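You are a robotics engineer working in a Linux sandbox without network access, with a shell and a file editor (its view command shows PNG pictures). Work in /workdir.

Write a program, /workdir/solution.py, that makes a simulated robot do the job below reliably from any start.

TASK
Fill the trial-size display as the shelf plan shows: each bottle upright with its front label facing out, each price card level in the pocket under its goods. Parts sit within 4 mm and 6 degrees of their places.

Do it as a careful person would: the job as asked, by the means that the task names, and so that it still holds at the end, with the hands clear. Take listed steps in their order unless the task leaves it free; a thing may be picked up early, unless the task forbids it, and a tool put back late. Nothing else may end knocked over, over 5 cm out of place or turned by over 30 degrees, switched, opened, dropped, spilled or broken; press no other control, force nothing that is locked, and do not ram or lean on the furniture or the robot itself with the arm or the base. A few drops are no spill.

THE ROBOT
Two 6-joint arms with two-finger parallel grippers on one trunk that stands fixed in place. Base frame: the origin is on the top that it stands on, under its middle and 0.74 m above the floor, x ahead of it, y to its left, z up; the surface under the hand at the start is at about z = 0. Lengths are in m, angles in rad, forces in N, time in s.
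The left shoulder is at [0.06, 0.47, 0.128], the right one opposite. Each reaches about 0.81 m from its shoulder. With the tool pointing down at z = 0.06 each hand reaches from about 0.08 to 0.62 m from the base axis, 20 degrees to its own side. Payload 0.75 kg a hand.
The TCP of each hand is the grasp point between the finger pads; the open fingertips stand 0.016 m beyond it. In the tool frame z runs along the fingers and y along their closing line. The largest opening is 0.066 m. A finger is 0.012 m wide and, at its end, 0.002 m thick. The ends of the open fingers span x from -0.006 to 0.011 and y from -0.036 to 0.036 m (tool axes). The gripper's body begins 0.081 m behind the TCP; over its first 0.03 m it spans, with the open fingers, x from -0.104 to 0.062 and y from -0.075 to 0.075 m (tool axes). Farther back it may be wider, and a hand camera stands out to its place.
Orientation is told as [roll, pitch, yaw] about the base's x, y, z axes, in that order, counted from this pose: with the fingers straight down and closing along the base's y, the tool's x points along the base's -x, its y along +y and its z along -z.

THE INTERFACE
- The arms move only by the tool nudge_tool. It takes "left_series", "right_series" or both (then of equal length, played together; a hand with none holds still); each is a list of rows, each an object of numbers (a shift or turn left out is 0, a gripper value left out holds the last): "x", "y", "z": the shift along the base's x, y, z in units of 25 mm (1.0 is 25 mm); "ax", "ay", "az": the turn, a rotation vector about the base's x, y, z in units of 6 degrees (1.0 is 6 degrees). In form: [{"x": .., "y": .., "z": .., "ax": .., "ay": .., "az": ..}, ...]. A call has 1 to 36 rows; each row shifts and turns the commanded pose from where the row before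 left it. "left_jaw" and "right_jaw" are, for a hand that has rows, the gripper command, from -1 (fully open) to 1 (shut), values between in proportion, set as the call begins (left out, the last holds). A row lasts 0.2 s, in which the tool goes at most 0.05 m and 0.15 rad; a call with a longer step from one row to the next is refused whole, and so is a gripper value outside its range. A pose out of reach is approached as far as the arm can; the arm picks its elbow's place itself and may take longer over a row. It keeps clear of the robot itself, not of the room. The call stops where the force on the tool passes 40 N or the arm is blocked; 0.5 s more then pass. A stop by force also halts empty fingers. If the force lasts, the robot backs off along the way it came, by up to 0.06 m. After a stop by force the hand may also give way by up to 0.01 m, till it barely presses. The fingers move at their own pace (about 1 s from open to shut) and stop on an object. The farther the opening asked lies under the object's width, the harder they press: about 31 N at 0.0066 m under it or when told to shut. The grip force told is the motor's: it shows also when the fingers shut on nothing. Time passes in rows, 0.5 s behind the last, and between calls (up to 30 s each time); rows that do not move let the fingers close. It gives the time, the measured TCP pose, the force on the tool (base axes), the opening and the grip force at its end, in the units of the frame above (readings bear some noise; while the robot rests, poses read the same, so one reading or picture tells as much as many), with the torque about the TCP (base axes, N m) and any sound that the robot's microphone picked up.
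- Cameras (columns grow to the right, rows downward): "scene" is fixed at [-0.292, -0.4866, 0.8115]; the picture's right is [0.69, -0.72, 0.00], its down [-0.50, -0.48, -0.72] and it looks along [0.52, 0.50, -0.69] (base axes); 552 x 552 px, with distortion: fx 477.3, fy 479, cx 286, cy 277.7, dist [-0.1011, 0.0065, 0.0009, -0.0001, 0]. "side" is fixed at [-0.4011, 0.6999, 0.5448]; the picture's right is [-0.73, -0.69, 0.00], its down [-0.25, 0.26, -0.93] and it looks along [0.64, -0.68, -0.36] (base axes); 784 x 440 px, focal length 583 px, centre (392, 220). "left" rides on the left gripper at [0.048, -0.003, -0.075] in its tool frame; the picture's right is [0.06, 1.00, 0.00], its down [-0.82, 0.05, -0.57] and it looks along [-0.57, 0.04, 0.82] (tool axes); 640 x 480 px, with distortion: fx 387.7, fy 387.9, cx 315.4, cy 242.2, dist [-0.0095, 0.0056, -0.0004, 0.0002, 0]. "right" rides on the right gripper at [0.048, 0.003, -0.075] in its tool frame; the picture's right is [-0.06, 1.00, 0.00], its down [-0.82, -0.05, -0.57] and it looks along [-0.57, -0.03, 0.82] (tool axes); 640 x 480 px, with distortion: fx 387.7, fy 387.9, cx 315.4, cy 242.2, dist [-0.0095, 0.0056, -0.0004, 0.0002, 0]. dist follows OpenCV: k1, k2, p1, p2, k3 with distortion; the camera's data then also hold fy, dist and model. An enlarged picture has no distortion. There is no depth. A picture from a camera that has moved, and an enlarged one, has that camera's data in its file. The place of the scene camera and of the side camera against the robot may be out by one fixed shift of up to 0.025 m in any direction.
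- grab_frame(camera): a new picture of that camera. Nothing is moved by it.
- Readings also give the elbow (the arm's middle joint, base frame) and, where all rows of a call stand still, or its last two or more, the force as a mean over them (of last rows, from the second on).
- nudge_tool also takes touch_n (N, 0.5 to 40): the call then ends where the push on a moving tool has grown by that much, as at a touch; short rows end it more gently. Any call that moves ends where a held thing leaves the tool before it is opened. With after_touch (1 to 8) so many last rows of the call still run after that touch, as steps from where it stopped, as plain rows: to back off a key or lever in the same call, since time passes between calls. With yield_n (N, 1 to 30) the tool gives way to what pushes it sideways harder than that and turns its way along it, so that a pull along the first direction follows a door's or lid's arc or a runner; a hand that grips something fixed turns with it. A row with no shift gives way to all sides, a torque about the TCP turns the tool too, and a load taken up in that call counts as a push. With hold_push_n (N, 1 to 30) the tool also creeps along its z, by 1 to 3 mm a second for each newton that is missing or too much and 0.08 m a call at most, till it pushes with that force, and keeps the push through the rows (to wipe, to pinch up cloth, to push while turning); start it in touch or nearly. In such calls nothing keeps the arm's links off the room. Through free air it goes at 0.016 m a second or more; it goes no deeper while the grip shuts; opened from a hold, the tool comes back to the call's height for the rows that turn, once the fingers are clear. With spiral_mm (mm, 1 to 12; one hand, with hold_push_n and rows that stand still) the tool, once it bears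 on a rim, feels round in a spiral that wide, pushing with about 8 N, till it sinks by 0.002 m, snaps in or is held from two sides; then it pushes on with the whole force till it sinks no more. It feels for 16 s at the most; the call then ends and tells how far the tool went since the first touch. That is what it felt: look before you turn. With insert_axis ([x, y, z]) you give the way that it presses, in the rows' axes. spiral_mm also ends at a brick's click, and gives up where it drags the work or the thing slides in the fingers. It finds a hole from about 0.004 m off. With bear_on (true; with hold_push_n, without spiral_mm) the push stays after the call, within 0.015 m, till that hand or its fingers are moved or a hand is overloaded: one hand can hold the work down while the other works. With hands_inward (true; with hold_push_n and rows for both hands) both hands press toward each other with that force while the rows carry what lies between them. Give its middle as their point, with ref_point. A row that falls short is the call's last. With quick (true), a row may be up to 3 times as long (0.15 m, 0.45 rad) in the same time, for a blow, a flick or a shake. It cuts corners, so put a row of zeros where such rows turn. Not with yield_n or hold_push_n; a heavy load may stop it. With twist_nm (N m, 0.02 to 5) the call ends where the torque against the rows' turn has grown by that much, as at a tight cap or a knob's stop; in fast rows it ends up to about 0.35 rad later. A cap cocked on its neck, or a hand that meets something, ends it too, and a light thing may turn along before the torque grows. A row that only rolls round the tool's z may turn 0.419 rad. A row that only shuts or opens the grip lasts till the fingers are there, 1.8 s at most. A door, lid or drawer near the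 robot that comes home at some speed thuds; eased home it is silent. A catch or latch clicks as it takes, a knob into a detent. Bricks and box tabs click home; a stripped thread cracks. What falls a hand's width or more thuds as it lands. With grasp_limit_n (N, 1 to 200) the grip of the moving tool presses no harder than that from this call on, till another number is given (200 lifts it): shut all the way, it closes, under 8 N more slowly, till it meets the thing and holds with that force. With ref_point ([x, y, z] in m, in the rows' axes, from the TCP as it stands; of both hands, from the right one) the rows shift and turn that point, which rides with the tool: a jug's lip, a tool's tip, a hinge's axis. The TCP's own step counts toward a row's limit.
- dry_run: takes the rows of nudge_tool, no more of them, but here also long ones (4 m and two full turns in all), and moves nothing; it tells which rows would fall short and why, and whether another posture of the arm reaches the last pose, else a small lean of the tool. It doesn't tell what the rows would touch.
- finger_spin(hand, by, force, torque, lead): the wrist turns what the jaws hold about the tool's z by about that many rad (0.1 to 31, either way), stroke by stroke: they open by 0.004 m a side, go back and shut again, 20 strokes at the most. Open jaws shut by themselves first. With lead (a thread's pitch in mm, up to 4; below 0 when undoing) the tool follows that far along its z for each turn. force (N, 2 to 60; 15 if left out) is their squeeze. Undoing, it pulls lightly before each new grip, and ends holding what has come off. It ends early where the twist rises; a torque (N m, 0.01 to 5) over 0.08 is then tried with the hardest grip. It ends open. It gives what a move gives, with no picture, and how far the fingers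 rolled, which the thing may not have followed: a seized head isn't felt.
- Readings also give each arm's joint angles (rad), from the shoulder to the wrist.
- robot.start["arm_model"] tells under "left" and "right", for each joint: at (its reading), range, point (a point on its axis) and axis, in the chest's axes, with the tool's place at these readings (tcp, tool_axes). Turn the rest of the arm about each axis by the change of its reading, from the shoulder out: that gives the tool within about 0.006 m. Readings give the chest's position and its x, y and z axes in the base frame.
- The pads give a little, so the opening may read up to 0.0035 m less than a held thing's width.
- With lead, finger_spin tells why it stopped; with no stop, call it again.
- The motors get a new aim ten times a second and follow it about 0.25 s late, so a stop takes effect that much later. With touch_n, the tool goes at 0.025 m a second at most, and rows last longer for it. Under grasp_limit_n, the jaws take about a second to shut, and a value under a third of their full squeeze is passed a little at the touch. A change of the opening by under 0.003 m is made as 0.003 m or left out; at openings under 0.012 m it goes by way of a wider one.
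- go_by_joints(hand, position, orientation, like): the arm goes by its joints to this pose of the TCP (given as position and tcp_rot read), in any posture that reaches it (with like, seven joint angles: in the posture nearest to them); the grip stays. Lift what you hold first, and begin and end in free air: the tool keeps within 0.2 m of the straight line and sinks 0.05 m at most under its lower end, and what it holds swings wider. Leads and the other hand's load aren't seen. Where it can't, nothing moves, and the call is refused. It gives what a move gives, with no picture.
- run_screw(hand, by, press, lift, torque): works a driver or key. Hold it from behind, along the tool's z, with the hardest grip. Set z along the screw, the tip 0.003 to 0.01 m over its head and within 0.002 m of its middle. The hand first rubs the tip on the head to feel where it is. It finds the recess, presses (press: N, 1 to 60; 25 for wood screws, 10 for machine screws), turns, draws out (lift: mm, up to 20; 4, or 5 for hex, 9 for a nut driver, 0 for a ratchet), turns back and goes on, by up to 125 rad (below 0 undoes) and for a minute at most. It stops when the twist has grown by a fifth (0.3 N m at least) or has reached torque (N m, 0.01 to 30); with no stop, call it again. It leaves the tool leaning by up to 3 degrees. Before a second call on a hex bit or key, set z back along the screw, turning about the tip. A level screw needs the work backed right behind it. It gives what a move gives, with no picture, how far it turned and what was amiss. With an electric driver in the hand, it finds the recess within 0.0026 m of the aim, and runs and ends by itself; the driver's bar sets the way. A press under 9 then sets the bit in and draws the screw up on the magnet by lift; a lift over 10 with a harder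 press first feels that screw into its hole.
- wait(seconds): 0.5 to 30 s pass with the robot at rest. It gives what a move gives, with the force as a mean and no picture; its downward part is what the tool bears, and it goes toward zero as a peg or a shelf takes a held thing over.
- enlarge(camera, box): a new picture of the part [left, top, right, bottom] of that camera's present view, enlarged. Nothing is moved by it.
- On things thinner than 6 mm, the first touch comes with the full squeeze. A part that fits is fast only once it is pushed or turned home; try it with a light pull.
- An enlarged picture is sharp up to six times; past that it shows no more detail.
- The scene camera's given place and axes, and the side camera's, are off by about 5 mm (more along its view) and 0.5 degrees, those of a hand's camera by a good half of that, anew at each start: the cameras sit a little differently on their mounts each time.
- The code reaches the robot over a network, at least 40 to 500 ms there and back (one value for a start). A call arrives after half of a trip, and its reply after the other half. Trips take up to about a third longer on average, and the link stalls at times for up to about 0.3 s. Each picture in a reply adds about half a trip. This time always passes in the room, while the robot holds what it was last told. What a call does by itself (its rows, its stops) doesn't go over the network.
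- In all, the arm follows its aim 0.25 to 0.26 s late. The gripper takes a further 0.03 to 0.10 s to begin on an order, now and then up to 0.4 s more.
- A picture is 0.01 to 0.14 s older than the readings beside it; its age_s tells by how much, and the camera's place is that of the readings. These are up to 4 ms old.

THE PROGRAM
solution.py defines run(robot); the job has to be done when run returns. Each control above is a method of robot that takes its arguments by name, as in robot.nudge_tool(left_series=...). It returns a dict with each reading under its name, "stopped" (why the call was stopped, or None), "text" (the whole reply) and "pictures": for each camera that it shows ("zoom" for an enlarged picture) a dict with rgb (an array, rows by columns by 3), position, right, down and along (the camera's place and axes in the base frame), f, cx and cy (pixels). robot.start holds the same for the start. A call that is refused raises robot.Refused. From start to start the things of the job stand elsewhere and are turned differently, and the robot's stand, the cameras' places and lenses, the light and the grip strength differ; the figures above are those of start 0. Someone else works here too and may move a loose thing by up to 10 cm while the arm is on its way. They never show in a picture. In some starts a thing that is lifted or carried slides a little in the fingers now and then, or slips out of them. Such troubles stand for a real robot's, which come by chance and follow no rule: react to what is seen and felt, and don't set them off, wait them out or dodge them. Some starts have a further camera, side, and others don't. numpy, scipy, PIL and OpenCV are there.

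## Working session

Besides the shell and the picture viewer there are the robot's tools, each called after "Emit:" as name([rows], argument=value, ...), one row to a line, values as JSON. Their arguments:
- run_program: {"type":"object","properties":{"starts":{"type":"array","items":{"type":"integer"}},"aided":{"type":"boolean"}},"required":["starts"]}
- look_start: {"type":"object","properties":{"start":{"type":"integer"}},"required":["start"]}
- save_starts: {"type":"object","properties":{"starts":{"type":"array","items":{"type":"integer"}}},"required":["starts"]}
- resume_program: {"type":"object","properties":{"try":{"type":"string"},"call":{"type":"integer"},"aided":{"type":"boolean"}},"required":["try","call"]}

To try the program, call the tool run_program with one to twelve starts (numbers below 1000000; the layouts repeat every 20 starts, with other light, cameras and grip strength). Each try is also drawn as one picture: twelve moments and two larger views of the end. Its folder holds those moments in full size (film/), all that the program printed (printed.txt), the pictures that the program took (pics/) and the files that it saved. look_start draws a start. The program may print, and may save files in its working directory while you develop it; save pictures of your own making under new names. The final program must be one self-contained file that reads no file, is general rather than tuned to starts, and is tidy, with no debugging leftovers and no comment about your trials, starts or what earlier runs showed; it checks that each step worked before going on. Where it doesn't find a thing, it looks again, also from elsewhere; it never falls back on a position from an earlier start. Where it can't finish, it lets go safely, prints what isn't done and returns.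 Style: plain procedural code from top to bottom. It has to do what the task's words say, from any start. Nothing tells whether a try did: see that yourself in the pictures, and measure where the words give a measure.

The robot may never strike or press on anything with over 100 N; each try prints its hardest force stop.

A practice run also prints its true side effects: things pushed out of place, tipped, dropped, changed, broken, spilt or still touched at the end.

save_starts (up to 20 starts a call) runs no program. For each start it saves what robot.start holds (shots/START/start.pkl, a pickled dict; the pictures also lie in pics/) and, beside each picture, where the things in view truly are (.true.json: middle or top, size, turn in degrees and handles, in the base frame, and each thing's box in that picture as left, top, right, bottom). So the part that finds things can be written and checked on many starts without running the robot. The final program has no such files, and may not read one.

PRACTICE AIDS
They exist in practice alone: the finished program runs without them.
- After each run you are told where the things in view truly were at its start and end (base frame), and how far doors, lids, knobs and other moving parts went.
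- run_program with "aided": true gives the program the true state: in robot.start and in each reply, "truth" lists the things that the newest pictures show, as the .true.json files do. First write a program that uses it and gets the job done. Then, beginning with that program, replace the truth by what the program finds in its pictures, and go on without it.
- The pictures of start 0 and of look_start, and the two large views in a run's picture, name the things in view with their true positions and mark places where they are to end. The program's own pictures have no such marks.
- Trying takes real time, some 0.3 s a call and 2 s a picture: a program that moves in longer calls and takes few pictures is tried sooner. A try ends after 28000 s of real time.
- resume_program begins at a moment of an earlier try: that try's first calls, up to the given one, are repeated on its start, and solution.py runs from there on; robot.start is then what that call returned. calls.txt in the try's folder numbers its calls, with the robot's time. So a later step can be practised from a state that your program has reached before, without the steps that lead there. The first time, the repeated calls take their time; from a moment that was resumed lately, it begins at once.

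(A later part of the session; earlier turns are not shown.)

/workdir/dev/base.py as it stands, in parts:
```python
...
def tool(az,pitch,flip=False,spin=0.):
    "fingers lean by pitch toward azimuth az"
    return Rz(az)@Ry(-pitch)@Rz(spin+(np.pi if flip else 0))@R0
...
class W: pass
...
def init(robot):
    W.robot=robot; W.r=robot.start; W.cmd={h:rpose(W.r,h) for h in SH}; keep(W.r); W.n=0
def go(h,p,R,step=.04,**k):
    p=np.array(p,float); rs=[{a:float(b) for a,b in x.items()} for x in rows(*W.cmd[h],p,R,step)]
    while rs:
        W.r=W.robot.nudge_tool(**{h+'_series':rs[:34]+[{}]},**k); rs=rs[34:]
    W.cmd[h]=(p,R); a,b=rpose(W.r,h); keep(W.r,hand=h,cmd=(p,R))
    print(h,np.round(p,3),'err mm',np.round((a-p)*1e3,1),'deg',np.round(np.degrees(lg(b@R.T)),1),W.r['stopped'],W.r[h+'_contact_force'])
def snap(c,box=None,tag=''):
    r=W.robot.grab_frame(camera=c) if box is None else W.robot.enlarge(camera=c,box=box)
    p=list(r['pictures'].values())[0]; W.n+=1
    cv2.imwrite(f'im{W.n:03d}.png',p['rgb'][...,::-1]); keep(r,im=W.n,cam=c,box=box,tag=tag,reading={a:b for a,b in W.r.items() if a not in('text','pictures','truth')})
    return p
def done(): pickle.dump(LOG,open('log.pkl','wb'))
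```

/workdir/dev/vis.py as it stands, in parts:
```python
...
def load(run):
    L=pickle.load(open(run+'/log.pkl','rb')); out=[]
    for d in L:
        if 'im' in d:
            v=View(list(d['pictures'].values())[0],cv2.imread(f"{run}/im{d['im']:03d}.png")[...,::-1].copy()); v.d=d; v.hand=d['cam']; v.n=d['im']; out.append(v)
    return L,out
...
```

View /workdir/v/a.png

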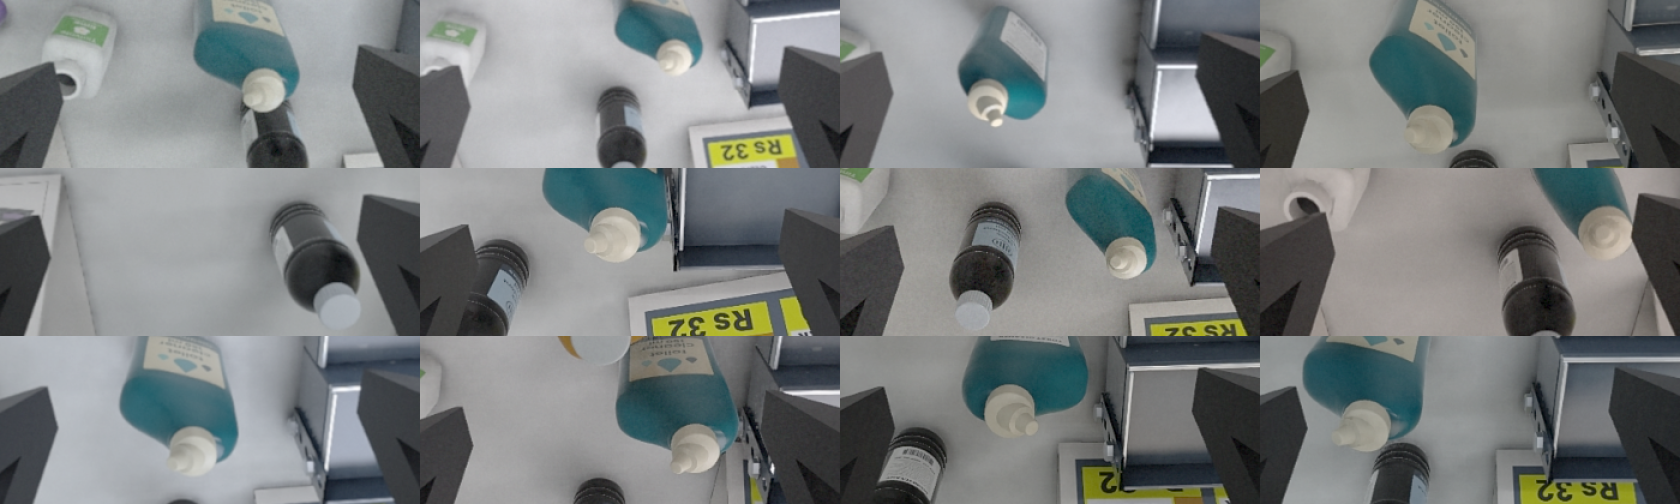

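```bash
cd /workdir; sed -i 's/^    print(h,np.round(p,3)/    if 0: print(h,np.round(p,3)/' dev/base.py; cat dev/base.py > solution.py; cat >> solution.py <<'E'
def zoomat(c,X,size,tag):
    p=W.robot.start['pictures'][c]; d=np.array(X)-p['position']; z=d@p['along']; H,Wd=p['rgb'].shape[:2]
    a=np.array([d@p['right'],d@p['down']])/z
    if 'dist' in p: a=a*(1+p['dist'][0]*(a@a)+p['dist'][1]*(a@a)**2)
    u,v=a*p['f']+[p['cx'],p['cy']]; hh=max(size*p['f']/z/2,H/12); w=hh*Wd/H
    if not(20<u<Wd-20 and 20<v<H-20): return
    hh=min(hh,H/2); w=min(w,Wd/2)
    u=np.clip(u,w,Wd-w); v=np.clip(v,hh,H-hh)
    snap(c,[int(u-w),int(v-hh),int(u+w),int(v+hh)],tag)
def run(robot):
    init(robot); D=np.radians; T=robot.start['truth']
    y0=np.mean([t['centre'][1] for t in T if 'card' in t['name']])
    for h,s in (('left',1),('right',-1)): go(h,[.22,s*.40,.33],tool(0,0.3)); go(h,[.30,s*.62,.36],tool(0,0.5))
    for c in ('scene','side'):
        snap(c); zoomat(c,[.35,y0,.05],.36,'display')
        for t in T:
            if 'trial' in t['name'] and 'bottle' in t['name']: zoomat(c,t['centre'],.19,t)
    done()
E
python3 -c "
import pickle,numpy as np
for s in range(20):
    d=pickle.load(open(f'shots/{s}/start.pkl','rb'))['pictures']['side']; print(s,d['position'].round(2),round(np.degrees(np.arcsin(-d['along'][2]))),end=' | ')
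"
```

```text
0 [-0.4   0.7   0.54] 21 | 1 [0.16 0.96 0.44] 15 | 2 [ 0.5  -0.75  0.55] 29 | 3 [-0.46  1.48  0.78] 21 | 4 [0.34 1.27 0.46] 12 | 5 [-0.41 -0.83  0.6 ] 20 | 6 [ 0.14 -0.88  0.35] 14 | 7 [0.02 0.86 0.5 ] 23 | 8 [0.25 0.93 0.41] 16 | 9 [0.12 0.93 0.51] 24 | 10 [ 0.31 -0.75  0.51] 28 | 11 [-0.63  1.82  1.02] 23 | 12 [-0.15 -0.72  0.41] 16 | 13 [-0.54 -0.81  0.52] 17 | 14 [ 0.32 -0.74  0.49] 25 | 15 [-0.77  1.32  0.47] 10 | 16 [-0.03  0.1   1.12] 77 | 17 [-0.6   2.07  0.62] 13 | 18 [-0.26 -0.65  0.35] 11 | 19 [-0.65  0.87  0.65] 22 | 
```

Emit:
run_program(starts=[8,18,6,10], aided=true)

```text
start 8: the program ran to its end; ended at 20 s after 24 calls; force stops 0; side effects: none; picture: runs/007_start8/film.png
truly, at the start (base frame, m): trial floor cleaner bottle middle [0.195, -0.219, 0.073], turned -56.0 degrees; trial floor cleaner bottle middle [0.385, 0.378, 0.073], turned 62.0 degrees; trial floor cleaner price card middle [0.202, 0.034, 0.031], turned -90.0 degrees; trial disinfectant bottle middle [0.235, 0.371, 0.066], turned 23.0 degrees; trial disinfectant bottle middle [0.515, -0.199, 0.066], turned -128.0 degrees; trial disinfectant price card middle [0.202, 0.218, 0.031], turned -90.0 degrees; trial toilet cleaner bottle middle [0.365, -0.191, 0.075], turned -109.0 degrees; trial toilet cleaner bottle middle [0.309, 0.336, 0.075], turned -70.0 degrees; trial toilet cleaner price card middle [0.202, -0.058, 0.031], turned -90.0 degrees; trial bathroom cleaner bottle middle [0.276, -0.232, 0.073], turned 95.0 degrees; trial bathroom cleaner bottle middle [0.569, 0.343, 0.073], turned -123.0 degrees; trial bathroom cleaner price card middle [0.202, 0.126, 0.031], turned -90.0 degrees; lavender tester bottle middle [0.3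, -0.355, 0.046], turned -78.0 degrees; sandal tester bottle middle [0.22, -0.355, 0.046], turned -82.0 degrees; lime tester bottle middle [0.38, -0.355, 0.046], turned -110.0 degrees; orange spray cap middle [0.295, -0.43, 0.013], turned -90.0 degrees
truly, at the end (base frame, m): trial floor cleaner bottle middle [0.195, -0.219, 0.073], turned -56.0 degrees; trial floor cleaner bottle middle [0.385, 0.378, 0.073], turned 62.0 degrees; trial floor cleaner price card middle [0.202, 0.034, 0.031], turned -90.0 degrees; trial disinfectant bottle middle [0.235, 0.371, 0.066], turned 23.0 degrees; trial disinfectant bottle middle [0.515, -0.199, 0.066], turned -128.0 degrees; trial disinfectant price card middle [0.202, 0.218, 0.031], turned -90.0 degrees; trial toilet cleaner bottle middle [0.365, -0.191, 0.075], turned -109.0 degrees; trial toilet cleaner bottle middle [0.309, 0.336, 0.075], turned -70.0 degrees; trial toilet cleaner price card middle [0.202, -0.058, 0.031], turned -90.0 degrees; trial bathroom cleaner bottle middle [0.276, -0.232, 0.073], turned 95.0 degrees; trial bathroom cleaner bottle middle [0.569, 0.343, 0.073], turned -123.0 degrees; trial bathroom cleaner price card middle [0.202, 0.126, 0.031], turned -90.0 degrees; tester card middle [0.201, -0.61, 0.033], turned -90.0 degrees; tester leaflet middle [0.534, -0.61, 0.133], turned -90.0 degrees; orange scent cartridge middle [0.3, -0.8, 0.026], turned -90.0 degrees; green scent cartridge middle [0.24, -0.8, 0.026], turned -90.0 degrees

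start 18: the program ran to its end; ended at 12 s after 24 calls; force stops 0; side effects: none; picture: runs/007_start18/film.png
truly, at the start (base frame, m): trial floor cleaner bottle middle [0.103, -0.191, 0.073], turned 10.0 degrees; trial floor cleaner bottle middle [0.358, 0.388, 0.073], turned 90.0 degrees; trial floor cleaner price card middle [0.202, 0.034, 0.031], turned -90.0 degrees; trial disinfectant bottle middle [0.09, 0.305, 0.066], turned 48.0 degrees; trial disinfectant bottle middle [0.468, -0.21, 0.066], turned 122.0 degrees; trial disinfectant price card middle [0.202, 0.218, 0.031], turned -90.0 degrees; trial toilet cleaner bottle middle [0.379, -0.217, 0.075], turned -146.0 degrees; trial toilet cleaner bottle middle [0.287, 0.396, 0.075], turned -83.0 degrees; trial toilet cleaner price card middle [0.202, -0.058, 0.031], turned -90.0 degrees; trial bathroom cleaner bottle middle [0.258, -0.12, 0.073], turned 84.0 degrees; trial bathroom cleaner bottle middle [0.537, 0.341, 0.073], turned -146.0 degrees; trial bathroom cleaner price card middle [0.202, 0.126, 0.031], turned -90.0 degrees; shelf plan middle [0.564, 0.07, 0.133], turned -88.0 degrees; lavender tester bottle middle [0.3, -0.355, 0.046], turned -78.0 degrees; sandal tester bottle middle [0.22, -0.355, 0.046], turned -82.0 degrees; lime tester bottle middle [0.38, -0.355, 0.046], turned -110.0 degrees
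truly, at the end (base frame, m): trial floor cleaner bottle middle [0.103, -0.191, 0.073], turned 10.0 degrees; trial floor cleaner bottle middle [0.358, 0.388, 0.073], turned 90.0 degrees; trial floor cleaner price card middle [0.202, 0.034, 0.031], turned -90.0 degrees; trial disinfectant bottle middle [0.09, 0.305, 0.066], turned 48.0 degrees; trial disinfectant bottle middle [0.468, -0.21, 0.066], turned 122.0 degrees; trial disinfectant price card middle [0.202, 0.218, 0.031], turned -90.0 degrees; trial toilet cleaner bottle middle [0.379, -0.217, 0.075], turned -146.0 degrees; trial toilet cleaner bottle middle [0.287, 0.396, 0.075], turned -83.0 degrees; trial toilet cleaner price card middle [0.202, -0.058, 0.031], turned -90.0 degrees; trial bathroom cleaner bottle middle [0.258, -0.12, 0.073], turned 84.0 degrees; trial bathroom cleaner bottle middle [0.537, 0.341, 0.073], turned -146.0 degrees; trial bathroom cleaner price card middle [0.202, 0.126, 0.031], turned -90.0 degrees; tester card middle [0.201, -0.61, 0.033], turned -90.0 degrees; tester leaflet middle [0.534, -0.61, 0.133], turned -90.0 degrees; orange scent cartridge middle [0.3, -0.8, 0.026], turned -90.0 degrees; green scent cartridge middle [0.24, -0.8, 0.026], turned -90.0 degrees

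start 6: the program ran to its end; ended at 15 s after 24 calls; force stops 0; side effects: none; picture: runs/007_start6/film.png
truly, at the start (base frame, m): trial floor cleaner bottle middle [0.14, -0.246, 0.073], turned -41.0 degrees; trial floor cleaner bottle middle [0.388, 0.293, 0.073], turned 52.0 degrees; trial floor cleaner price card middle [0.202, -0.066, 0.031], turned -90.0 degrees; trial disinfectant bottle middle [0.162, 0.273, 0.066], turned -109.0 degrees; trial disinfectant bottle middle [0.433, -0.352, 0.066], turned -133.0 degrees; trial disinfectant price card middle [0.202, 0.118, 0.031], turned -90.0 degrees; trial toilet cleaner bottle middle [0.385, -0.262, 0.075], turned -133.0 degrees; trial toilet cleaner bottle middle [0.3, 0.212, 0.075], turned -102.0 degrees; trial toilet cleaner price card middle [0.202, -0.158, 0.031], turned -90.0 degrees; trial bathroom cleaner bottle middle [0.29, -0.321, 0.073], turned 97.0 degrees; trial bathroom cleaner bottle middle [0.421, 0.21, 0.073], turned -118.0 degrees; trial bathroom cleaner price card middle [0.202, 0.026, 0.031], turned -90.0 degrees; lavender tester bottle middle [0.3, -0.455, 0.046], turned -78.0 degrees; sandal tester bottle middle [0.22, -0.455, 0.046], turned -82.0 degrees; lime tester bottle middle [0.38, -0.455, 0.046], turned -110.0 degrees; orange spray cap middle [0.295, -0.53, 0.013], turned -90.0 degrees
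truly, at the end (base frame, m): trial floor cleaner bottle middle [0.14, -0.246, 0.073], turned -41.0 degrees; trial floor cleaner bottle middle [0.388, 0.293, 0.073], turned 52.0 degrees; trial floor cleaner price card middle [0.202, -0.066, 0.031], turned -90.0 degrees; trial disinfectant bottle middle [0.162, 0.273, 0.066], turned -109.0 degrees; trial disinfectant bottle middle [0.433, -0.352, 0.066], turned -133.0 degrees; trial disinfectant price card middle [0.202, 0.118, 0.031], turned -90.0 degrees; trial toilet cleaner bottle middle [0.385, -0.262, 0.075], turned -133.0 degrees; trial toilet cleaner bottle middle [0.3, 0.212, 0.075], turned -102.0 degrees; trial toilet cleaner price card middle [0.202, -0.158, 0.031], turned -90.0 degrees; trial bathroom cleaner bottle middle [0.29, -0.321, 0.073], turned 97.0 degrees; trial bathroom cleaner bottle middle [0.421, 0.21, 0.073], turned -118.0 degrees; trial bathroom cleaner price card middle [0.202, 0.026, 0.031], turned -90.0 degrees; tester card middle [0.201, -0.71, 0.033], turned -90.0 degrees; orange spray cap middle [0.295, -0.53, 0.013], turned -90.0 degrees; green spray cap middle [0.235, -0.53, 0.013], turned -90.0 degrees; lavender tester bottle middle [0.3, -0.455, 0.046], turned -78.0 degrees

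start 10: the program ran to its end; ended at 12 s after 24 calls; force stops 0; side effects: none; picture: runs/007_start10/film.png
truly, at the start (base frame, m): trial floor cleaner bottle middle [0.19, -0.169, 0.073], turned 58.0 degrees; trial floor cleaner bottle middle [0.402, 0.398, 0.073], turned 93.0 degrees; trial floor cleaner price card middle [0.202, 0.034, 0.031], turned -90.0 degrees; trial disinfectant bottle middle [0.159, 0.329, 0.066], turned 59.0 degrees; trial disinfectant bottle middle [0.457, -0.25, 0.066], turned 61.0 degrees; trial disinfectant price card middle [0.202, 0.218, 0.031], turned -90.0 degrees; trial toilet cleaner bottle middle [0.363, -0.159, 0.075], turned 84.0 degrees; trial toilet cleaner bottle middle [0.294, 0.376, 0.075], turned -120.0 degrees; trial toilet cleaner price card middle [0.202, -0.058, 0.031], turned -90.0 degrees; trial bathroom cleaner bottle middle [0.285, -0.192, 0.073], turned 98.0 degrees; trial bathroom cleaner bottle middle [0.475, 0.348, 0.073], turned -153.0 degrees; trial bathroom cleaner price card middle [0.202, 0.126, 0.031], turned -90.0 degrees; shelf plan middle [0.552, 0.07, 0.133], turned -91.0 degrees; lavender tester bottle middle [0.3, -0.355, 0.046], turned -78.0 degrees; lime tester bottle middle [0.38, -0.355, 0.046], turned -110.0 degrees; sandal tester bottle middle [0.22, -0.355, 0.046], turned -82.0 degrees
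truly, at the end (base frame, m): trial floor cleaner bottle middle [0.19, -0.169, 0.073], turned 58.0 degrees; trial floor cleaner bottle middle [0.402, 0.398, 0.073], turned 93.0 degrees; trial floor cleaner price card middle [0.202, 0.034, 0.031], turned -90.0 degrees; trial disinfectant bottle middle [0.159, 0.329, 0.066], turned 59.0 degrees; trial disinfectant bottle middle [0.457, -0.25, 0.066], turned 61.0 degrees; trial disinfectant price card middle [0.202, 0.218, 0.031], turned -90.0 degrees; trial toilet cleaner bottle middle [0.363, -0.159, 0.075], turned 84.0 degrees; trial toilet cleaner bottle middle [0.294, 0.376, 0.075], turned -120.0 degrees; trial toilet cleaner price card middle [0.202, -0.058, 0.031], turned -90.0 degrees; trial bathroom cleaner bottle middle [0.285, -0.192, 0.073], turned 98.0 degrees; trial bathroom cleaner bottle middle [0.475, 0.348, 0.073], turned -153.0 degrees; trial bathroom cleaner price card middle [0.202, 0.126, 0.031], turned -90.0 degrees; tester leaflet middle [0.534, -0.61, 0.133], turned -90.0 degrees; orange spray cap middle [0.295, -0.43, 0.013], turned -90.0 degrees; purple spray cap middle [0.355, -0.43, 0.013], turned -90.0 degrees; green spray cap middle [0.235, -0.43, 0.013], turned -90.0 degrees
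```

```bash
cd /workdir; ls; ls dev runs runs/007_start8; cat dev/base.py dev/kin.py dev/vis.py dev/vis2.py dev/sheet.py dev/crop.py
```

```text
dev
pics
runs
shots
solution.py
start0
v
dev:
ba.py
base.py
crop.py
f1.py
fit1.py
fit2.pkl
fit2.py
fit3.pkl
fit3.py
k1.py
k2.py
kin.py
sheet.py
tri.py
vis.py
vis2.py

runs:
002_start5
003_start0
004_start1
005_start9
006_start2
006_start26
006_start4
007_start10
007_start18
007_start6
007_start8

runs/007_start8:
calls.txt
film
film.png
im001.png
im002.png
im003.png
im004.png
im005.png
im006.png
im007.png
im008.png
im009.png
im010.png
im011.png
im012.png
im013.png
im014.png
im015.png
im016.png
im017.png
im018.png
im019.png
im020.png
log.pkl
pics
printed.txt
solution.py
import numpy as np, pickle, time, cv2
from scipy.spatial.transform import Rotation as Rot
R0=np.diag([-1.,1,-1])
def rv(v): return Rot.from_rotvec(v).as_matrix()
def lg(R): return Rot.from_matrix(R).as_rotvec()
def Rz(a): return rv([0,0,a])
def Ry(a): return rv([0,a,0])
def tool(az,pitch,flip=False,spin=0.):
    "fingers lean by pitch toward azimuth az"
    return Rz(az)@Ry(-pitch)@Rz(spin+(np.pi if flip else 0))@R0
def rpose(r,h): return np.array(r[h+'_position']),Rot.from_euler('xyz',r[h+'_tcp_rot']).as_matrix()@R0
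SH={'left':np.array([.06,.47,.128]),'right':np.array([.06,-.47,.128])}
LOG=[]
class W: pass
def keep(r,**k):
    d={a:b for a,b in r.items() if a not in('text','pictures','arm_model')}
    d['pictures']={c:{a:b for a,b in p.items() if a!='rgb'} for c,p in r['pictures'].items()}
    d.update(k); LOG.append(d)
def rows(p0,Ra,p1,Rb,step=.04,turn=.13):
    w=lg(Rb@Ra.T); d=p1-p0
    n=int(max(1,np.ceil(np.linalg.norm(d)/step),np.ceil(np.linalg.norm(w)/turn)))
    d=d/n/.025; w=np.degrees(w)/n/6
    return [dict(x=d[0],y=d[1],z=d[2],ax=w[0],ay=w[1],az=w[2])]*n
def init(robot):
    W.robot=robot; W.r=robot.start; W.cmd={h:rpose(W.r,h) for h in SH}; keep(W.r); W.n=0
def go(h,p,R,step=.04,**k):
    p=np.array(p,float); rs=[{a:float(b) for a,b in x.items()} for x in rows(*W.cmd[h],p,R,step)]
    while rs:
        W.r=W.robot.nudge_tool(**{h+'_series':rs[:34]+[{}]},**k); rs=rs[34:]
    W.cmd[h]=(p,R); a,b=rpose(W.r,h); keep(W.r,hand=h,cmd=(p,R))
    if 0: print(h,np.round(p,3),'err mm',np.round((a-p)*1e3,1),'deg',np.round(np.degrees(lg(b@R.T)),1),W.r['stopped'],W.r[h+'_contact_force'])
def snap(c,box=None,tag=''):
    r=W.robot.grab_frame(camera=c) if box is None else W.robot.enlarge(camera=c,box=box)
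    p=list(r['pictures'].values())[0]; W.n+=1
    cv2.imwrite(f'im{W.n:03d}.png',p['rgb'][...,::-1]); keep(r,im=W.n,cam=c,box=box,tag=tag,reading={a:b for a,b in W.r.items() if a not in('text','pictures','truth')})
    return p
def done(): pickle.dump(LOG,open('log.pkl','wb'))
import numpy as np
from base import *
UP=np.hypot(.06,.3); UPA=np.arctan2(.06,.3); FORE=.3; HAND=.2
def Rx_(a): c,s=np.cos(a),np.sin(a); return np.array([[1,0,0],[0,c,-s],[0,s,c]])
def Ry_(a): c,s=np.cos(a),np.sin(a); return np.array([[c,0,s],[0,1,0],[-s,0,c]])
def Rz_(a): c,s=np.cos(a),np.sin(a); return np.array([[c,-s,0],[s,c,0],[0,0,1]])
FL=np.array([[0,0,1.],[0,1,0],[-1,0,0]])
def fk(h,q,full=False):
    A=Rz_(q[0]); B=A@Ry_(q[1]); el=SH[h]+B@[.06,0,.3]; C=B@Ry_(q[2]-np.pi/2); wr=el+C[:,0]*FORE
    D=C@Rx_(q[3]); E=D@Ry_(q[4]); R=E@Rx_(q[5])@FL; p=wr+HAND*R[:,2]
    if full: return p,R,np.array([SH[h],SH[h],el,wr,wr,wr]),np.array([A[:,2],A[:,1],A[:,1],C[:,0],D[:,1],E[:,0]])
    return p,R
def ik(h,p,R):
    w=p-HAND*R[:,2]-SH[h]; r=np.hypot(w[0],w[1]); d=np.hypot(r,w[2])
    q0=np.arctan2(w[1],w[0]); q1=np.pi/2-np.arctan2(w[2],r)-np.arccos(np.clip((UP**2+d*d-FORE**2)/(2*UP*d),-1,1))-UPA
    q2=np.pi-np.arccos(np.clip((UP**2+FORE**2-d*d)/(2*UP*FORE),-1,1))+UPA
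    M=(Rz_(q0)@Ry_(q1+q2-np.pi/2)).T@R@FL.T
    return np.array([q0,q1,q2,np.arctan2(M[1,0],-M[2,0]),np.arccos(np.clip(M[0,0],-1,1)),np.arctan2(M[0,1],M[0,2])])
def qread(r,h):
    q=np.array(r[h+'_joint angles'])[[0,1,3,4,5,6]]
    return q*[-1,1,1,-1,1,-1] if h=='left' else q
import numpy as np, cv2, pickle, json
from scipy.spatial.transform import Rotation as Rot
from scipy.ndimage import map_coordinates
from base import *
class View:
    def __init__(s,p,rgb):
        s.p=np.array(p['position'],float); R=np.array([p['right'],p['down'],p['along']],float).T
        u,_,v=np.linalg.svd(R); s.R=u@v; s.p0,s.R0=s.p.copy(),s.R.copy()
        s.K=np.array([[p['f'],0,p['cx']],[0,p.get('fy',p['f']),p['cy']],[0,0,1]])
        if 'dist' in p: rgb=cv2.undistort(rgb,s.K,np.array(p['dist'],float))
        s.rgb=rgb; s.h,s.w=rgb.shape[:2]; s.f=p['f']
        s.free=cv2.erode((rgb.max(2)>0).astype(np.uint8),np.ones((5,5)),borderValue=0)
        g=cv2.GaussianBlur(np.sqrt(rgb.astype(np.float32)),(0,0),.8)
        s.gx=cv2.Sobel(g,-1,1,0)/8; s.gy=cv2.Sobel(g,-1,0,1)/8
def proj(v,X,p=None,R=None):
    c=(X-(v.p if p is None else p))@(v.R if R is None else R)
    z=np.maximum(c[...,2:],1e-3)
    return c[...,:2]/z*[v.K[0,0],v.K[1,1]]+v.K[:2,2]
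def load(run):
    L=pickle.load(open(run+'/log.pkl','rb')); out=[]
    for d in L:
        if 'im' in d:
            v=View(list(d['pictures'].values())[0],cv2.imread(f"{run}/im{d['im']:03d}.png")[...,::-1].copy()); v.d=d; v.hand=d['cam']; v.n=d['im']; out.append(v)
    return L,out
def sample(im,uv):
    return cv2.remap(im,uv[...,0].astype(np.float32),uv[...,1].astype(np.float32),cv2.INTER_LINEAR,borderMode=cv2.BORDER_CONSTANT)
def hidden(p,X,boxes):
    d=(p-X)[:,None]; d=np.where(np.abs(d)<1e-9,1e-9,d)
    a=(boxes[None,:,0]+2e-4-X[:,None])/d; b=(boxes[None,:,1]-2e-4-X[:,None])/d
    lo=np.minimum(a,b).max(2); hi=np.maximum(a,b).min(2)
    return ((hi>np.maximum(lo,0))&(lo<1)).any(1)
def finger_mask(v,hand,gap):
    s=1 if hand=='right' else -1
    pc=np.array([.048,s*.003,-.075]); Rc=np.array([[-s*.0598,.9982,0],[-.8178,-s*.049,-.5734],[-.5723,-s*.0343,.8193]]).T
    m=np.zeros((v.h,v.w),np.uint8)
    for k in (1,-1):
        P=np.array([[x,k*(gap/2+y),z] for x,y,z in [(.016,-.004,.02),(-.008,-.004,.02),(.016,.007,.02),(-.008,.007,.02),(.022,-.004,-.04),(-.022,-.004,-.07),(.022,.03,-.04),(-.022,.035,-.07),(.005,-.004,-.07),(.005,.04,-.07)]])
        cv2.fillConvexPoly(m,cv2.convexHull(np.clip(proj(v,P,pc,Rc),-5000,5000).astype(np.int32)),1)
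    return m
def profiles(v,X,Dn,T):
    u=proj(v,X); t=proj(v,X+1e-3*Dn)-u; ln=np.linalg.norm(t,axis=1,keepdims=True); t/=ln+1e-9; n=t[:,::-1]*[1,-1]
    ts=np.arange(-T,T+.1,.5 if T<13 else 1.); g=0
    for k in (-3,0,3):
        P=u[:,None]+ts[None,:,None]*n[:,None]+k*t[:,None]
        g=g+sample(v.gx,P)*n[:,0,None,None]+sample(v.gy,P)*n[:,1,None,None]
    g=np.linalg.norm(g,axis=2)/3*(sample(v.free,u[:,None]+ts[None,:,None]*n[:,None])>0)
    return u,n,ts,g
def targets(g,ts,at,sig):
    w=g*np.exp(-.5*((ts-at[:,None])/sig)**2); s=w.sum(1)+1e-9
    c=s*(ts[1]-ts[0])/np.sqrt(sig)
    return (w*ts).sum(1)/s,c
def peaks(g):
    top=cv2.dilate(g,np.ones((1,5),np.uint8))
    return (g/(top+1e-6))**4*g*g/(g*g+.3**2)
def seen(v,X,boxes):
    u=proj(v,X); z=(X-v.p)@v.R[:,2]
    ok=(z>.03)&(u[:,0]>3)&(u[:,0]<v.w-4)&(u[:,1]>3)&(u[:,1]<v.h-4)
    ok[ok]=v.free[u[ok,1].astype(int),u[ok,0].astype(int)]>0
    ok[ok]=~hidden(v.p,X[ok],boxes)
    return ok
def jac(v,X,n):
    c=(X-v.p)@v.R; z=c[:,2]
    a=np.stack([n[:,0]*v.K[0,0]/z,n[:,1]*v.K[1,1]/z,-(n[:,0]*v.K[0,0]*c[:,0]+n[:,1]*v.K[1,1]*c[:,1])/z**2],1)@v.R.T
    return np.hstack([-a,np.cross(a,X-v.p)]),a
def refine(v,X0,D0,boxes,sigs,prior=(.01,.05)):
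    Pi=np.diag([prior[0]**-2]*3+[prior[1]**-2]*3); pa,Ra=v.p.copy(),v.R.copy()
    for sig in sigs:
        ok=seen(v,X0,boxes); X=X0[ok]
        if len(X)<10: return 0
        u,n,ts,g=profiles(v,X,D0[ok],max(5,3.5*sig)); g=peaks(g)
        for it in range(8):
            at=((proj(v,X)-u)*n).sum(1); m,c=targets(g,ts,at,sig); J,_=jac(v,X,n); w=c/max(sig,1)**2*.3
            e=np.r_[v.p-pa,lg(v.R@Ra.T)]
            d=np.linalg.solve(J.T@(J*w[:,None])+Pi,1.5*J.T@(w*(m-at))-Pi@e)
            v.p=v.p+d[:3]; v.R=rv(d[3:])@v.R
    v.fit=(ok,u,n,m,c); v.H=J.T@(J*w[:,None])
    return c.mean()
def search(v,X0,D0,boxes,span=7):
    "turn the camera so that the model's edges meet the picture's"
    ok=seen(v,X0,boxes); X=X0[ok][::2]; Dn=D0[ok][::2]
    best=(-1,); k=v.f/390*2
    maps=[]
    for a in np.arange(8)*np.pi/8:
        g=np.linalg.norm(v.gx*np.cos(a)+v.gy*np.sin(a),axis=2); o=np.linalg.norm(v.gy*np.cos(a)-v.gx*np.sin(a),axis=2)
        g=np.maximum(g-2*o,0); g=(g*g/(g*g+.3**2)*v.free).astype(np.float32)
        maps.append(cv2.GaussianBlur(g,(0,0),k)-cv2.GaussianBlur(g,(0,0),5*k))
    maps=np.pad(np.array(maps),((0,0),(1,1),(1,1)))
    s=np.radians(np.arange(-span,span+.01,.4)); A,B=[a.ravel() for a in np.meshgrid(s,s)]
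    for c in np.radians(np.arange(-span,span+.01,1.)):
        Rs=v.R@Rot.from_rotvec(np.c_[A,B,A*0+c]).as_matrix()
        R1=v.R@rv([0,0,c]); t=proj(v,X+1e-3*Dn,R=R1)-proj(v,X,R=R1); b=np.round(np.arctan2(-t[:,0],t[:,1])/(np.pi/8)).astype(int)%8
        u=np.round(proj(v,X[None],R=Rs)).astype(int)+1
        sc=maps[b[None],np.clip(u[...,1],0,v.h+1),np.clip(u[...,0],0,v.w+1)].sum(1)
        if sc.max()>best[0]: best=(sc.max(),Rs[sc.argmax()])
    v.R=best[1]
def draw(v,X,boxes=None,k=1,col=(0,0,255),im=None):
    if im is None: im=cv2.resize(v.rgb[...,::-1],None,fx=k,fy=k,interpolation=cv2.INTER_CUBIC)
    if boxes is not None: X=X[seen(v,X,boxes)]
    for u in proj(v,X): cv2.circle(im,tuple(int(a) for a in ((u+.5)*k-.5)*16),16,col,-1,cv2.LINE_AA,4)
    return im
P0=dict(xl=272.5,zl=9.,xb=283.,z1=40.,xr=292.5,t=2.4,hr=7.,hd=7.5,x2=360.,xr2=360.,z2=70.,x3=428.,z3=95.,W=180.,ys=178.8,ly=75.,lz0=50.,lz1=69.,pit=90.,t3=1.5)
def display(P,y0=0):
    globals().update(P); S=[]
    def ly_(x,z,w=W): S.append(((x,-w,z),(x,w,z)))
    B=[((xl,-W,-5),(xb,W,zl)),((xb,-W,-5),(x2,W,z1)),((x2,-W,-5),(x3+t3,W,z2)),((x3,-W,0),(x3+t3,W,z3)),((xr,-W,z1),(xr+t,W,z1+hr)),((xr2,-W,z2),(xr2+t,W,z2+hr))]
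    ly_(xl,0);ly_(xl,zl);ly_(xb,z1);ly_(xr,z1+hr);ly_(xr+t,z1+hr);ly_(xr2,z2+hr);ly_(xr2+t,z2+hr);ly_(x3+t3,z3)
    for y in (-ys,-pit,0,pit,ys):
        for a,b,z in ((xr+t,x2,z1),(xr2+t,x3,z2)):
            B.append(((a,y-t/2,z),(b,y+t/2,z+hd)))
            for e in (-t/2,t/2): S.append(((a+2,y+e,z+hd),(b-2,y+e,z+hd)))
    for y in (-W,W): S+=[((xl,y,0),(310,y,0)),((xl,y,0),(xl,y,zl)),((xb,y,zl),(xb,y,z1)),((x2,y,z1+8),(x2,y,z2)),((340,y,0),(420,y,0))]
    for z in (lz0,lz1): ly_(x2-.3,z,ly)
    for y in (-ly,ly): S+=[((x2-.3,y,lz0),(x2-.3,y,lz1))]*2
    if not hasattr(display,'n'): display.n=[max(2,int(np.linalg.norm(np.subtract(a,b))/5)) for a,b in S]
    X=[];Dn=[]
    for (a,b),n in zip(S,display.n):
        a,b=np.array(a),np.array(b); X.append(a+(b-a)*((np.arange(n)+.5)/n)[:,None]); Dn.append(np.tile((b-a)/np.linalg.norm(b-a),(n,1)))
    o=np.array([0,y0,0])
    return np.vstack(X)/1e3+o,np.vstack(Dn),np.array(B)/1e3+o
from vis import *
import vis
def prep(v):
    g=cv2.GaussianBlur(np.sqrt(v.rgb[...,:2].astype(np.float32).mean(2)),(0,0),.7)
    v.gx=cv2.Sobel(g,-1,1,0)/8; v.gy=cv2.Sobel(g,-1,0,1)/8
P1=dict(xl=274.6,zl=10.5,xb=285.5,z1=41.,xr=294.5,t=2.6,zr=47.5,zd=48.,x2=362.4,xr2=362.4,dz=30.,x3=431.,z3=96.,W=182.,ys=180.,ly=75.,lz0=51.,lz1=70.5,pit=90.,t3=2.)
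def display(P,y0=0):
    globals().update(P); S=[]; z2=z1+dz
    def e(a,b,bright,sil=0,k=1): S.append((a,b,bright,sil,k))
    def ey(x,z,bright,sil=0,w=W,k=1): e((x,-w,z),(x,w,z),bright,sil,k)
    B=[((xl,-W,-5),(xb,W,zl)),((xb,-W,-5),(x2,W,z1)),((x2,-W,-5),(x3+t3,W,z2)),((x3,-W,0),(x3+t3,W,z3)),((xr,-W,z1),(xr+t,W,zr)),((xr2,-W,z2),(xr2+t,W,zr+dz))]
    ey(xl,0,(-1,0,-1),1);ey(xl,zl,(-1,0,1),1);ey(x3+t3,z3,(1,0,1),1)
    for x,z in ((xr,zr),(xr2,zr+dz)): ey(x,z,(1,0,0));ey(x+t,z,(-1,0,0))
    for y in (-ys,-pit,0,pit,ys):
        for a,b,z in ((xr+t,x2,0),(xr2+t,x3,dz)):
            B.append(((a,y-t/2,z1+z),(b,y+t/2,zd+z)))
            for s in (-1,1):
                if y*s<ys: e((a+2,y+s*t/2,zd+z),(b-2,y+s*t/2,zd+z),(0,-s,0),0,2)
    for s in (-1,1):
        y=s*W; o=(0,s,0)
        e((xl,y,0),(305,y,0),(0,s,-1),1);e((340,y,0),(410,y,0),(0,s,-1),1); e((xl,y,0),(xl,y,zl),(-1,s,0),1,2); e((xb,y,zl),(xb,y,z1),(-1,s,0),1);e((x2,y,zd),(x2,y,z2),(-1,s,0),1)
        e((x2-.3,s*ly,lz0),(x2-.3,s*ly,lz1),(0,-s,0),0,4)
    ey(x2-.3,lz0,(0,0,1),0,ly,2);ey(x2-.3,lz1,(0,0,-1),0,ly,2)
    if not hasattr(display,'n'): display.n=[max(2,int(np.linalg.norm(np.subtract(s[0],s[1]))/5*s[4])) for s in S]
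    M=[]
    for (a,b,br,sil,k),n in zip(S,display.n):
        a,b=np.array(a),np.array(b); M.append(np.c_[(a+(b-a)*((np.arange(n)+.5)/n)[:,None])/1e3+[0,y0,0],np.tile(np.r_[(b-a)/np.linalg.norm(b-a),br,sil],(n,1))])
    return np.vstack(M),np.array(B)/1e3+[0,y0,0]
def shown(v,M,B):
    ok=seen(v,M[:,:3],B); s=ok&(M[:,9]>0)
    Y=M[s,:3]+4e-4*M[s,6:9]*[1,1,1]; d=Y-v.p; Y=Y+d*np.clip(Y[:,2:]/np.maximum(-d[:,2:],1e-3),0,3)
    Bz=B.copy(); Bz[:,0]-=2e-4; Bz[:,1]+=2e-4; Bz[:,0,2]=np.maximum(Bz[:,0,2],-2e-4)
    ok[s]=~hidden(v.p,Y,Bz)
    return ok
def normals(v,M,R=None):
    X=M[:,:3]; u=proj(v,X,R=R); t=proj(v,X+1e-3*M[:,3:6],R=R)-u; t/=np.linalg.norm(t,axis=1,keepdims=True)+1e-9; n=t[:,::-1]*[1,-1]
    return u,t,n*np.sign(((proj(v,X+1e-3*M[:,6:9],R=R)-u)*n).sum(1))[:,None]
def profiles(v,M,T):
    u,t,n=normals(v,M); ts=np.arange(-T,T+.1,.5 if T<13 else 1.); g=0; P=u[:,None]+ts[None,:,None]*n[:,None]
    for k in (-2,0,2):
        Q=P+k*t[:,None]; g=g+sample(v.gx,Q)*n[:,:1]+sample(v.gy,Q)*n[:,1:]
    return u,n,ts,peaks(np.maximum(g/3,0)*(sample(v.free,P)>0))
def peaks(g):
    top=cv2.dilate(g.astype(np.float32),np.ones((1,5),np.uint8))
    return (g/(top+1e-6))**4*g*g/(g*g+.25**2)
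def refine(v,M0,B,sigs,prior=(.01,.05)):
    Pi=np.diag([prior[0]**-2]*3+[prior[1]**-2]*3); pa,Ra=v.p.copy(),v.R.copy()
    for sig in sigs:
        ok=shown(v,M0,B); X=M0[ok,:3]
        if len(X)<10: return 0
        u,n,ts,g=profiles(v,M0[ok],max(5,3.5*sig))
        for it in range(8):
            at=((proj(v,X)-u)*n).sum(1); m,c=targets(g,ts,at,sig); J,_=jac(v,X,n); w=c/max(sig,1)**2*.3
            e=np.r_[v.p-pa,lg(v.R@Ra.T)]
            d=np.linalg.solve(J.T@(J*w[:,None])+Pi,1.5*J.T@(w*(m-at))-Pi@e)
            v.p=v.p+d[:3]; v.R=rv(d[3:])@v.R
    v.fit=(ok,u,n,m,c); v.H=J.T@(J*w[:,None])
    return c.mean()
def search(v,M0,B,span=7):
    M=M0[shown(v,M0,B)][::2]; X=M[:,:3]; best=(-1,); k=v.f/390*2; maps=[]
    for a in np.arange(16)*np.pi/8:
        g=np.maximum(v.gx*np.cos(a)+v.gy*np.sin(a)-2*np.abs(v.gy*np.cos(a)-v.gx*np.sin(a)),0); g=(g*g/(g*g+.25**2)*v.free).astype(np.float32)
        maps.append(cv2.GaussianBlur(g,(0,0),k)-cv2.blur(g,(int(12*k),)*2))
    maps=np.pad(np.array(maps),((0,0),(1,1),(1,1)))
    s=np.radians(np.arange(-span,span+.01,.4)); A,Bb=[a.ravel() for a in np.meshgrid(s,s)]
    for c in np.radians(np.arange(-span,span+.01,1.)):
        Rs=v.R@Rot.from_rotvec(np.c_[A,Bb,A*0+c]).as_matrix()
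        n=normals(v,M,v.R@rv([0,0,c]))[2]; b=np.round(np.arctan2(n[:,1],n[:,0])/(np.pi/8)).astype(int)%16
        u=np.round(proj(v,X[None],R=Rs)).astype(int)+1
        sc=maps[b[None],np.clip(u[...,1],0,v.h+1),np.clip(u[...,0],0,v.w+1)].sum(1)
        if sc.max()>best[0]: best=(sc.max(),Rs[sc.argmax()])
    v.R=best[1]
def locate(v,M,B,first=True,n=5):
    best=(-1,); starts=[(v.p,v.R)]
    if first:
        v.p,v.R=v.p0.copy(),v.R0.copy(); search(v,M,B); starts.append((v.p,v.R))
    p,R=starts[-1]; c=p+R[:,2]*max(.1,(p[2]-.05)/max(.5,-R[2,2])*.9)
    for k in range(n):
        d=rv(np.random.randn(3)*.03); starts.append((c+d@(p-c)+np.random.randn(3)*.002,d@R))
    for v.p,v.R in starts:
        q=refine(v,M,B,[5,3,2,1.5,1])
        if q>best[0]: best=(q,v.p,v.R,getattr(v,'fit',0),getattr(v,'H',0))
    v.q,v.p,v.R,v.fit,v.H=best
import cv2,sys,numpy as np
def sheet(files,cols,w,out='/workdir/v/a.png'):
    ims=[]
    for f in files:
        i=cv2.imread(f) if isinstance(f,str) else f
        i=cv2.resize(i,(w,int(w*i.shape[0]/i.shape[1])),interpolation=cv2.INTER_AREA)
        if isinstance(f,str): cv2.putText(i,f.split('/')[-1][:-4],(4,16),0,.55,(0,255,255),1)
        ims.append(i)
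    h=max(i.shape[0] for i in ims); ims=[np.pad(i,((0,h-i.shape[0]),(0,0),(0,0))) for i in ims]
    while len(ims)%cols: ims.append(ims[0]*0)
    cv2.imwrite(out,np.vstack([np.hstack(ims[k:k+cols]) for k in range(0,len(ims),cols)]))
if __name__=='__main__': sheet(sys.argv[3:],int(sys.argv[1]),int(sys.argv[2]))
import cv2,numpy as np
def crop(f,x,y,w,h,k,gain=1.6,step=10):
    i=cv2.imread(f) if isinstance(f,str) else f
    i=cv2.resize(i[y:y+h,x:x+w],None,fx=k,fy=k,interpolation=cv2.INTER_CUBIC)
    i=(255*(i/255.)**(1/gain)).astype(np.uint8)
    for a in range(-(-x//step)*step,x+w,step):
        u=int((a-x+.5)*k); cv2.line(i,(u,0),(u,8),(0,255,255)); 
        if a%(2*step)==0: cv2.putText(i,str(a),(u-12,20),0,.4,(0,0,255))
        for b in range(-(-y//step)*step,y+h,step): cv2.circle(i,(u,int((b-y+.5)*k)),1,(0,0,255),-1)
    for b in range(-(-y//step)*step,y+h,step):
        u=int((b-y+.5)*k)
        if b%(2*step)==0: cv2.putText(i,str(b),(2,u+4),0,.4,(0,0,255))
    return i
```

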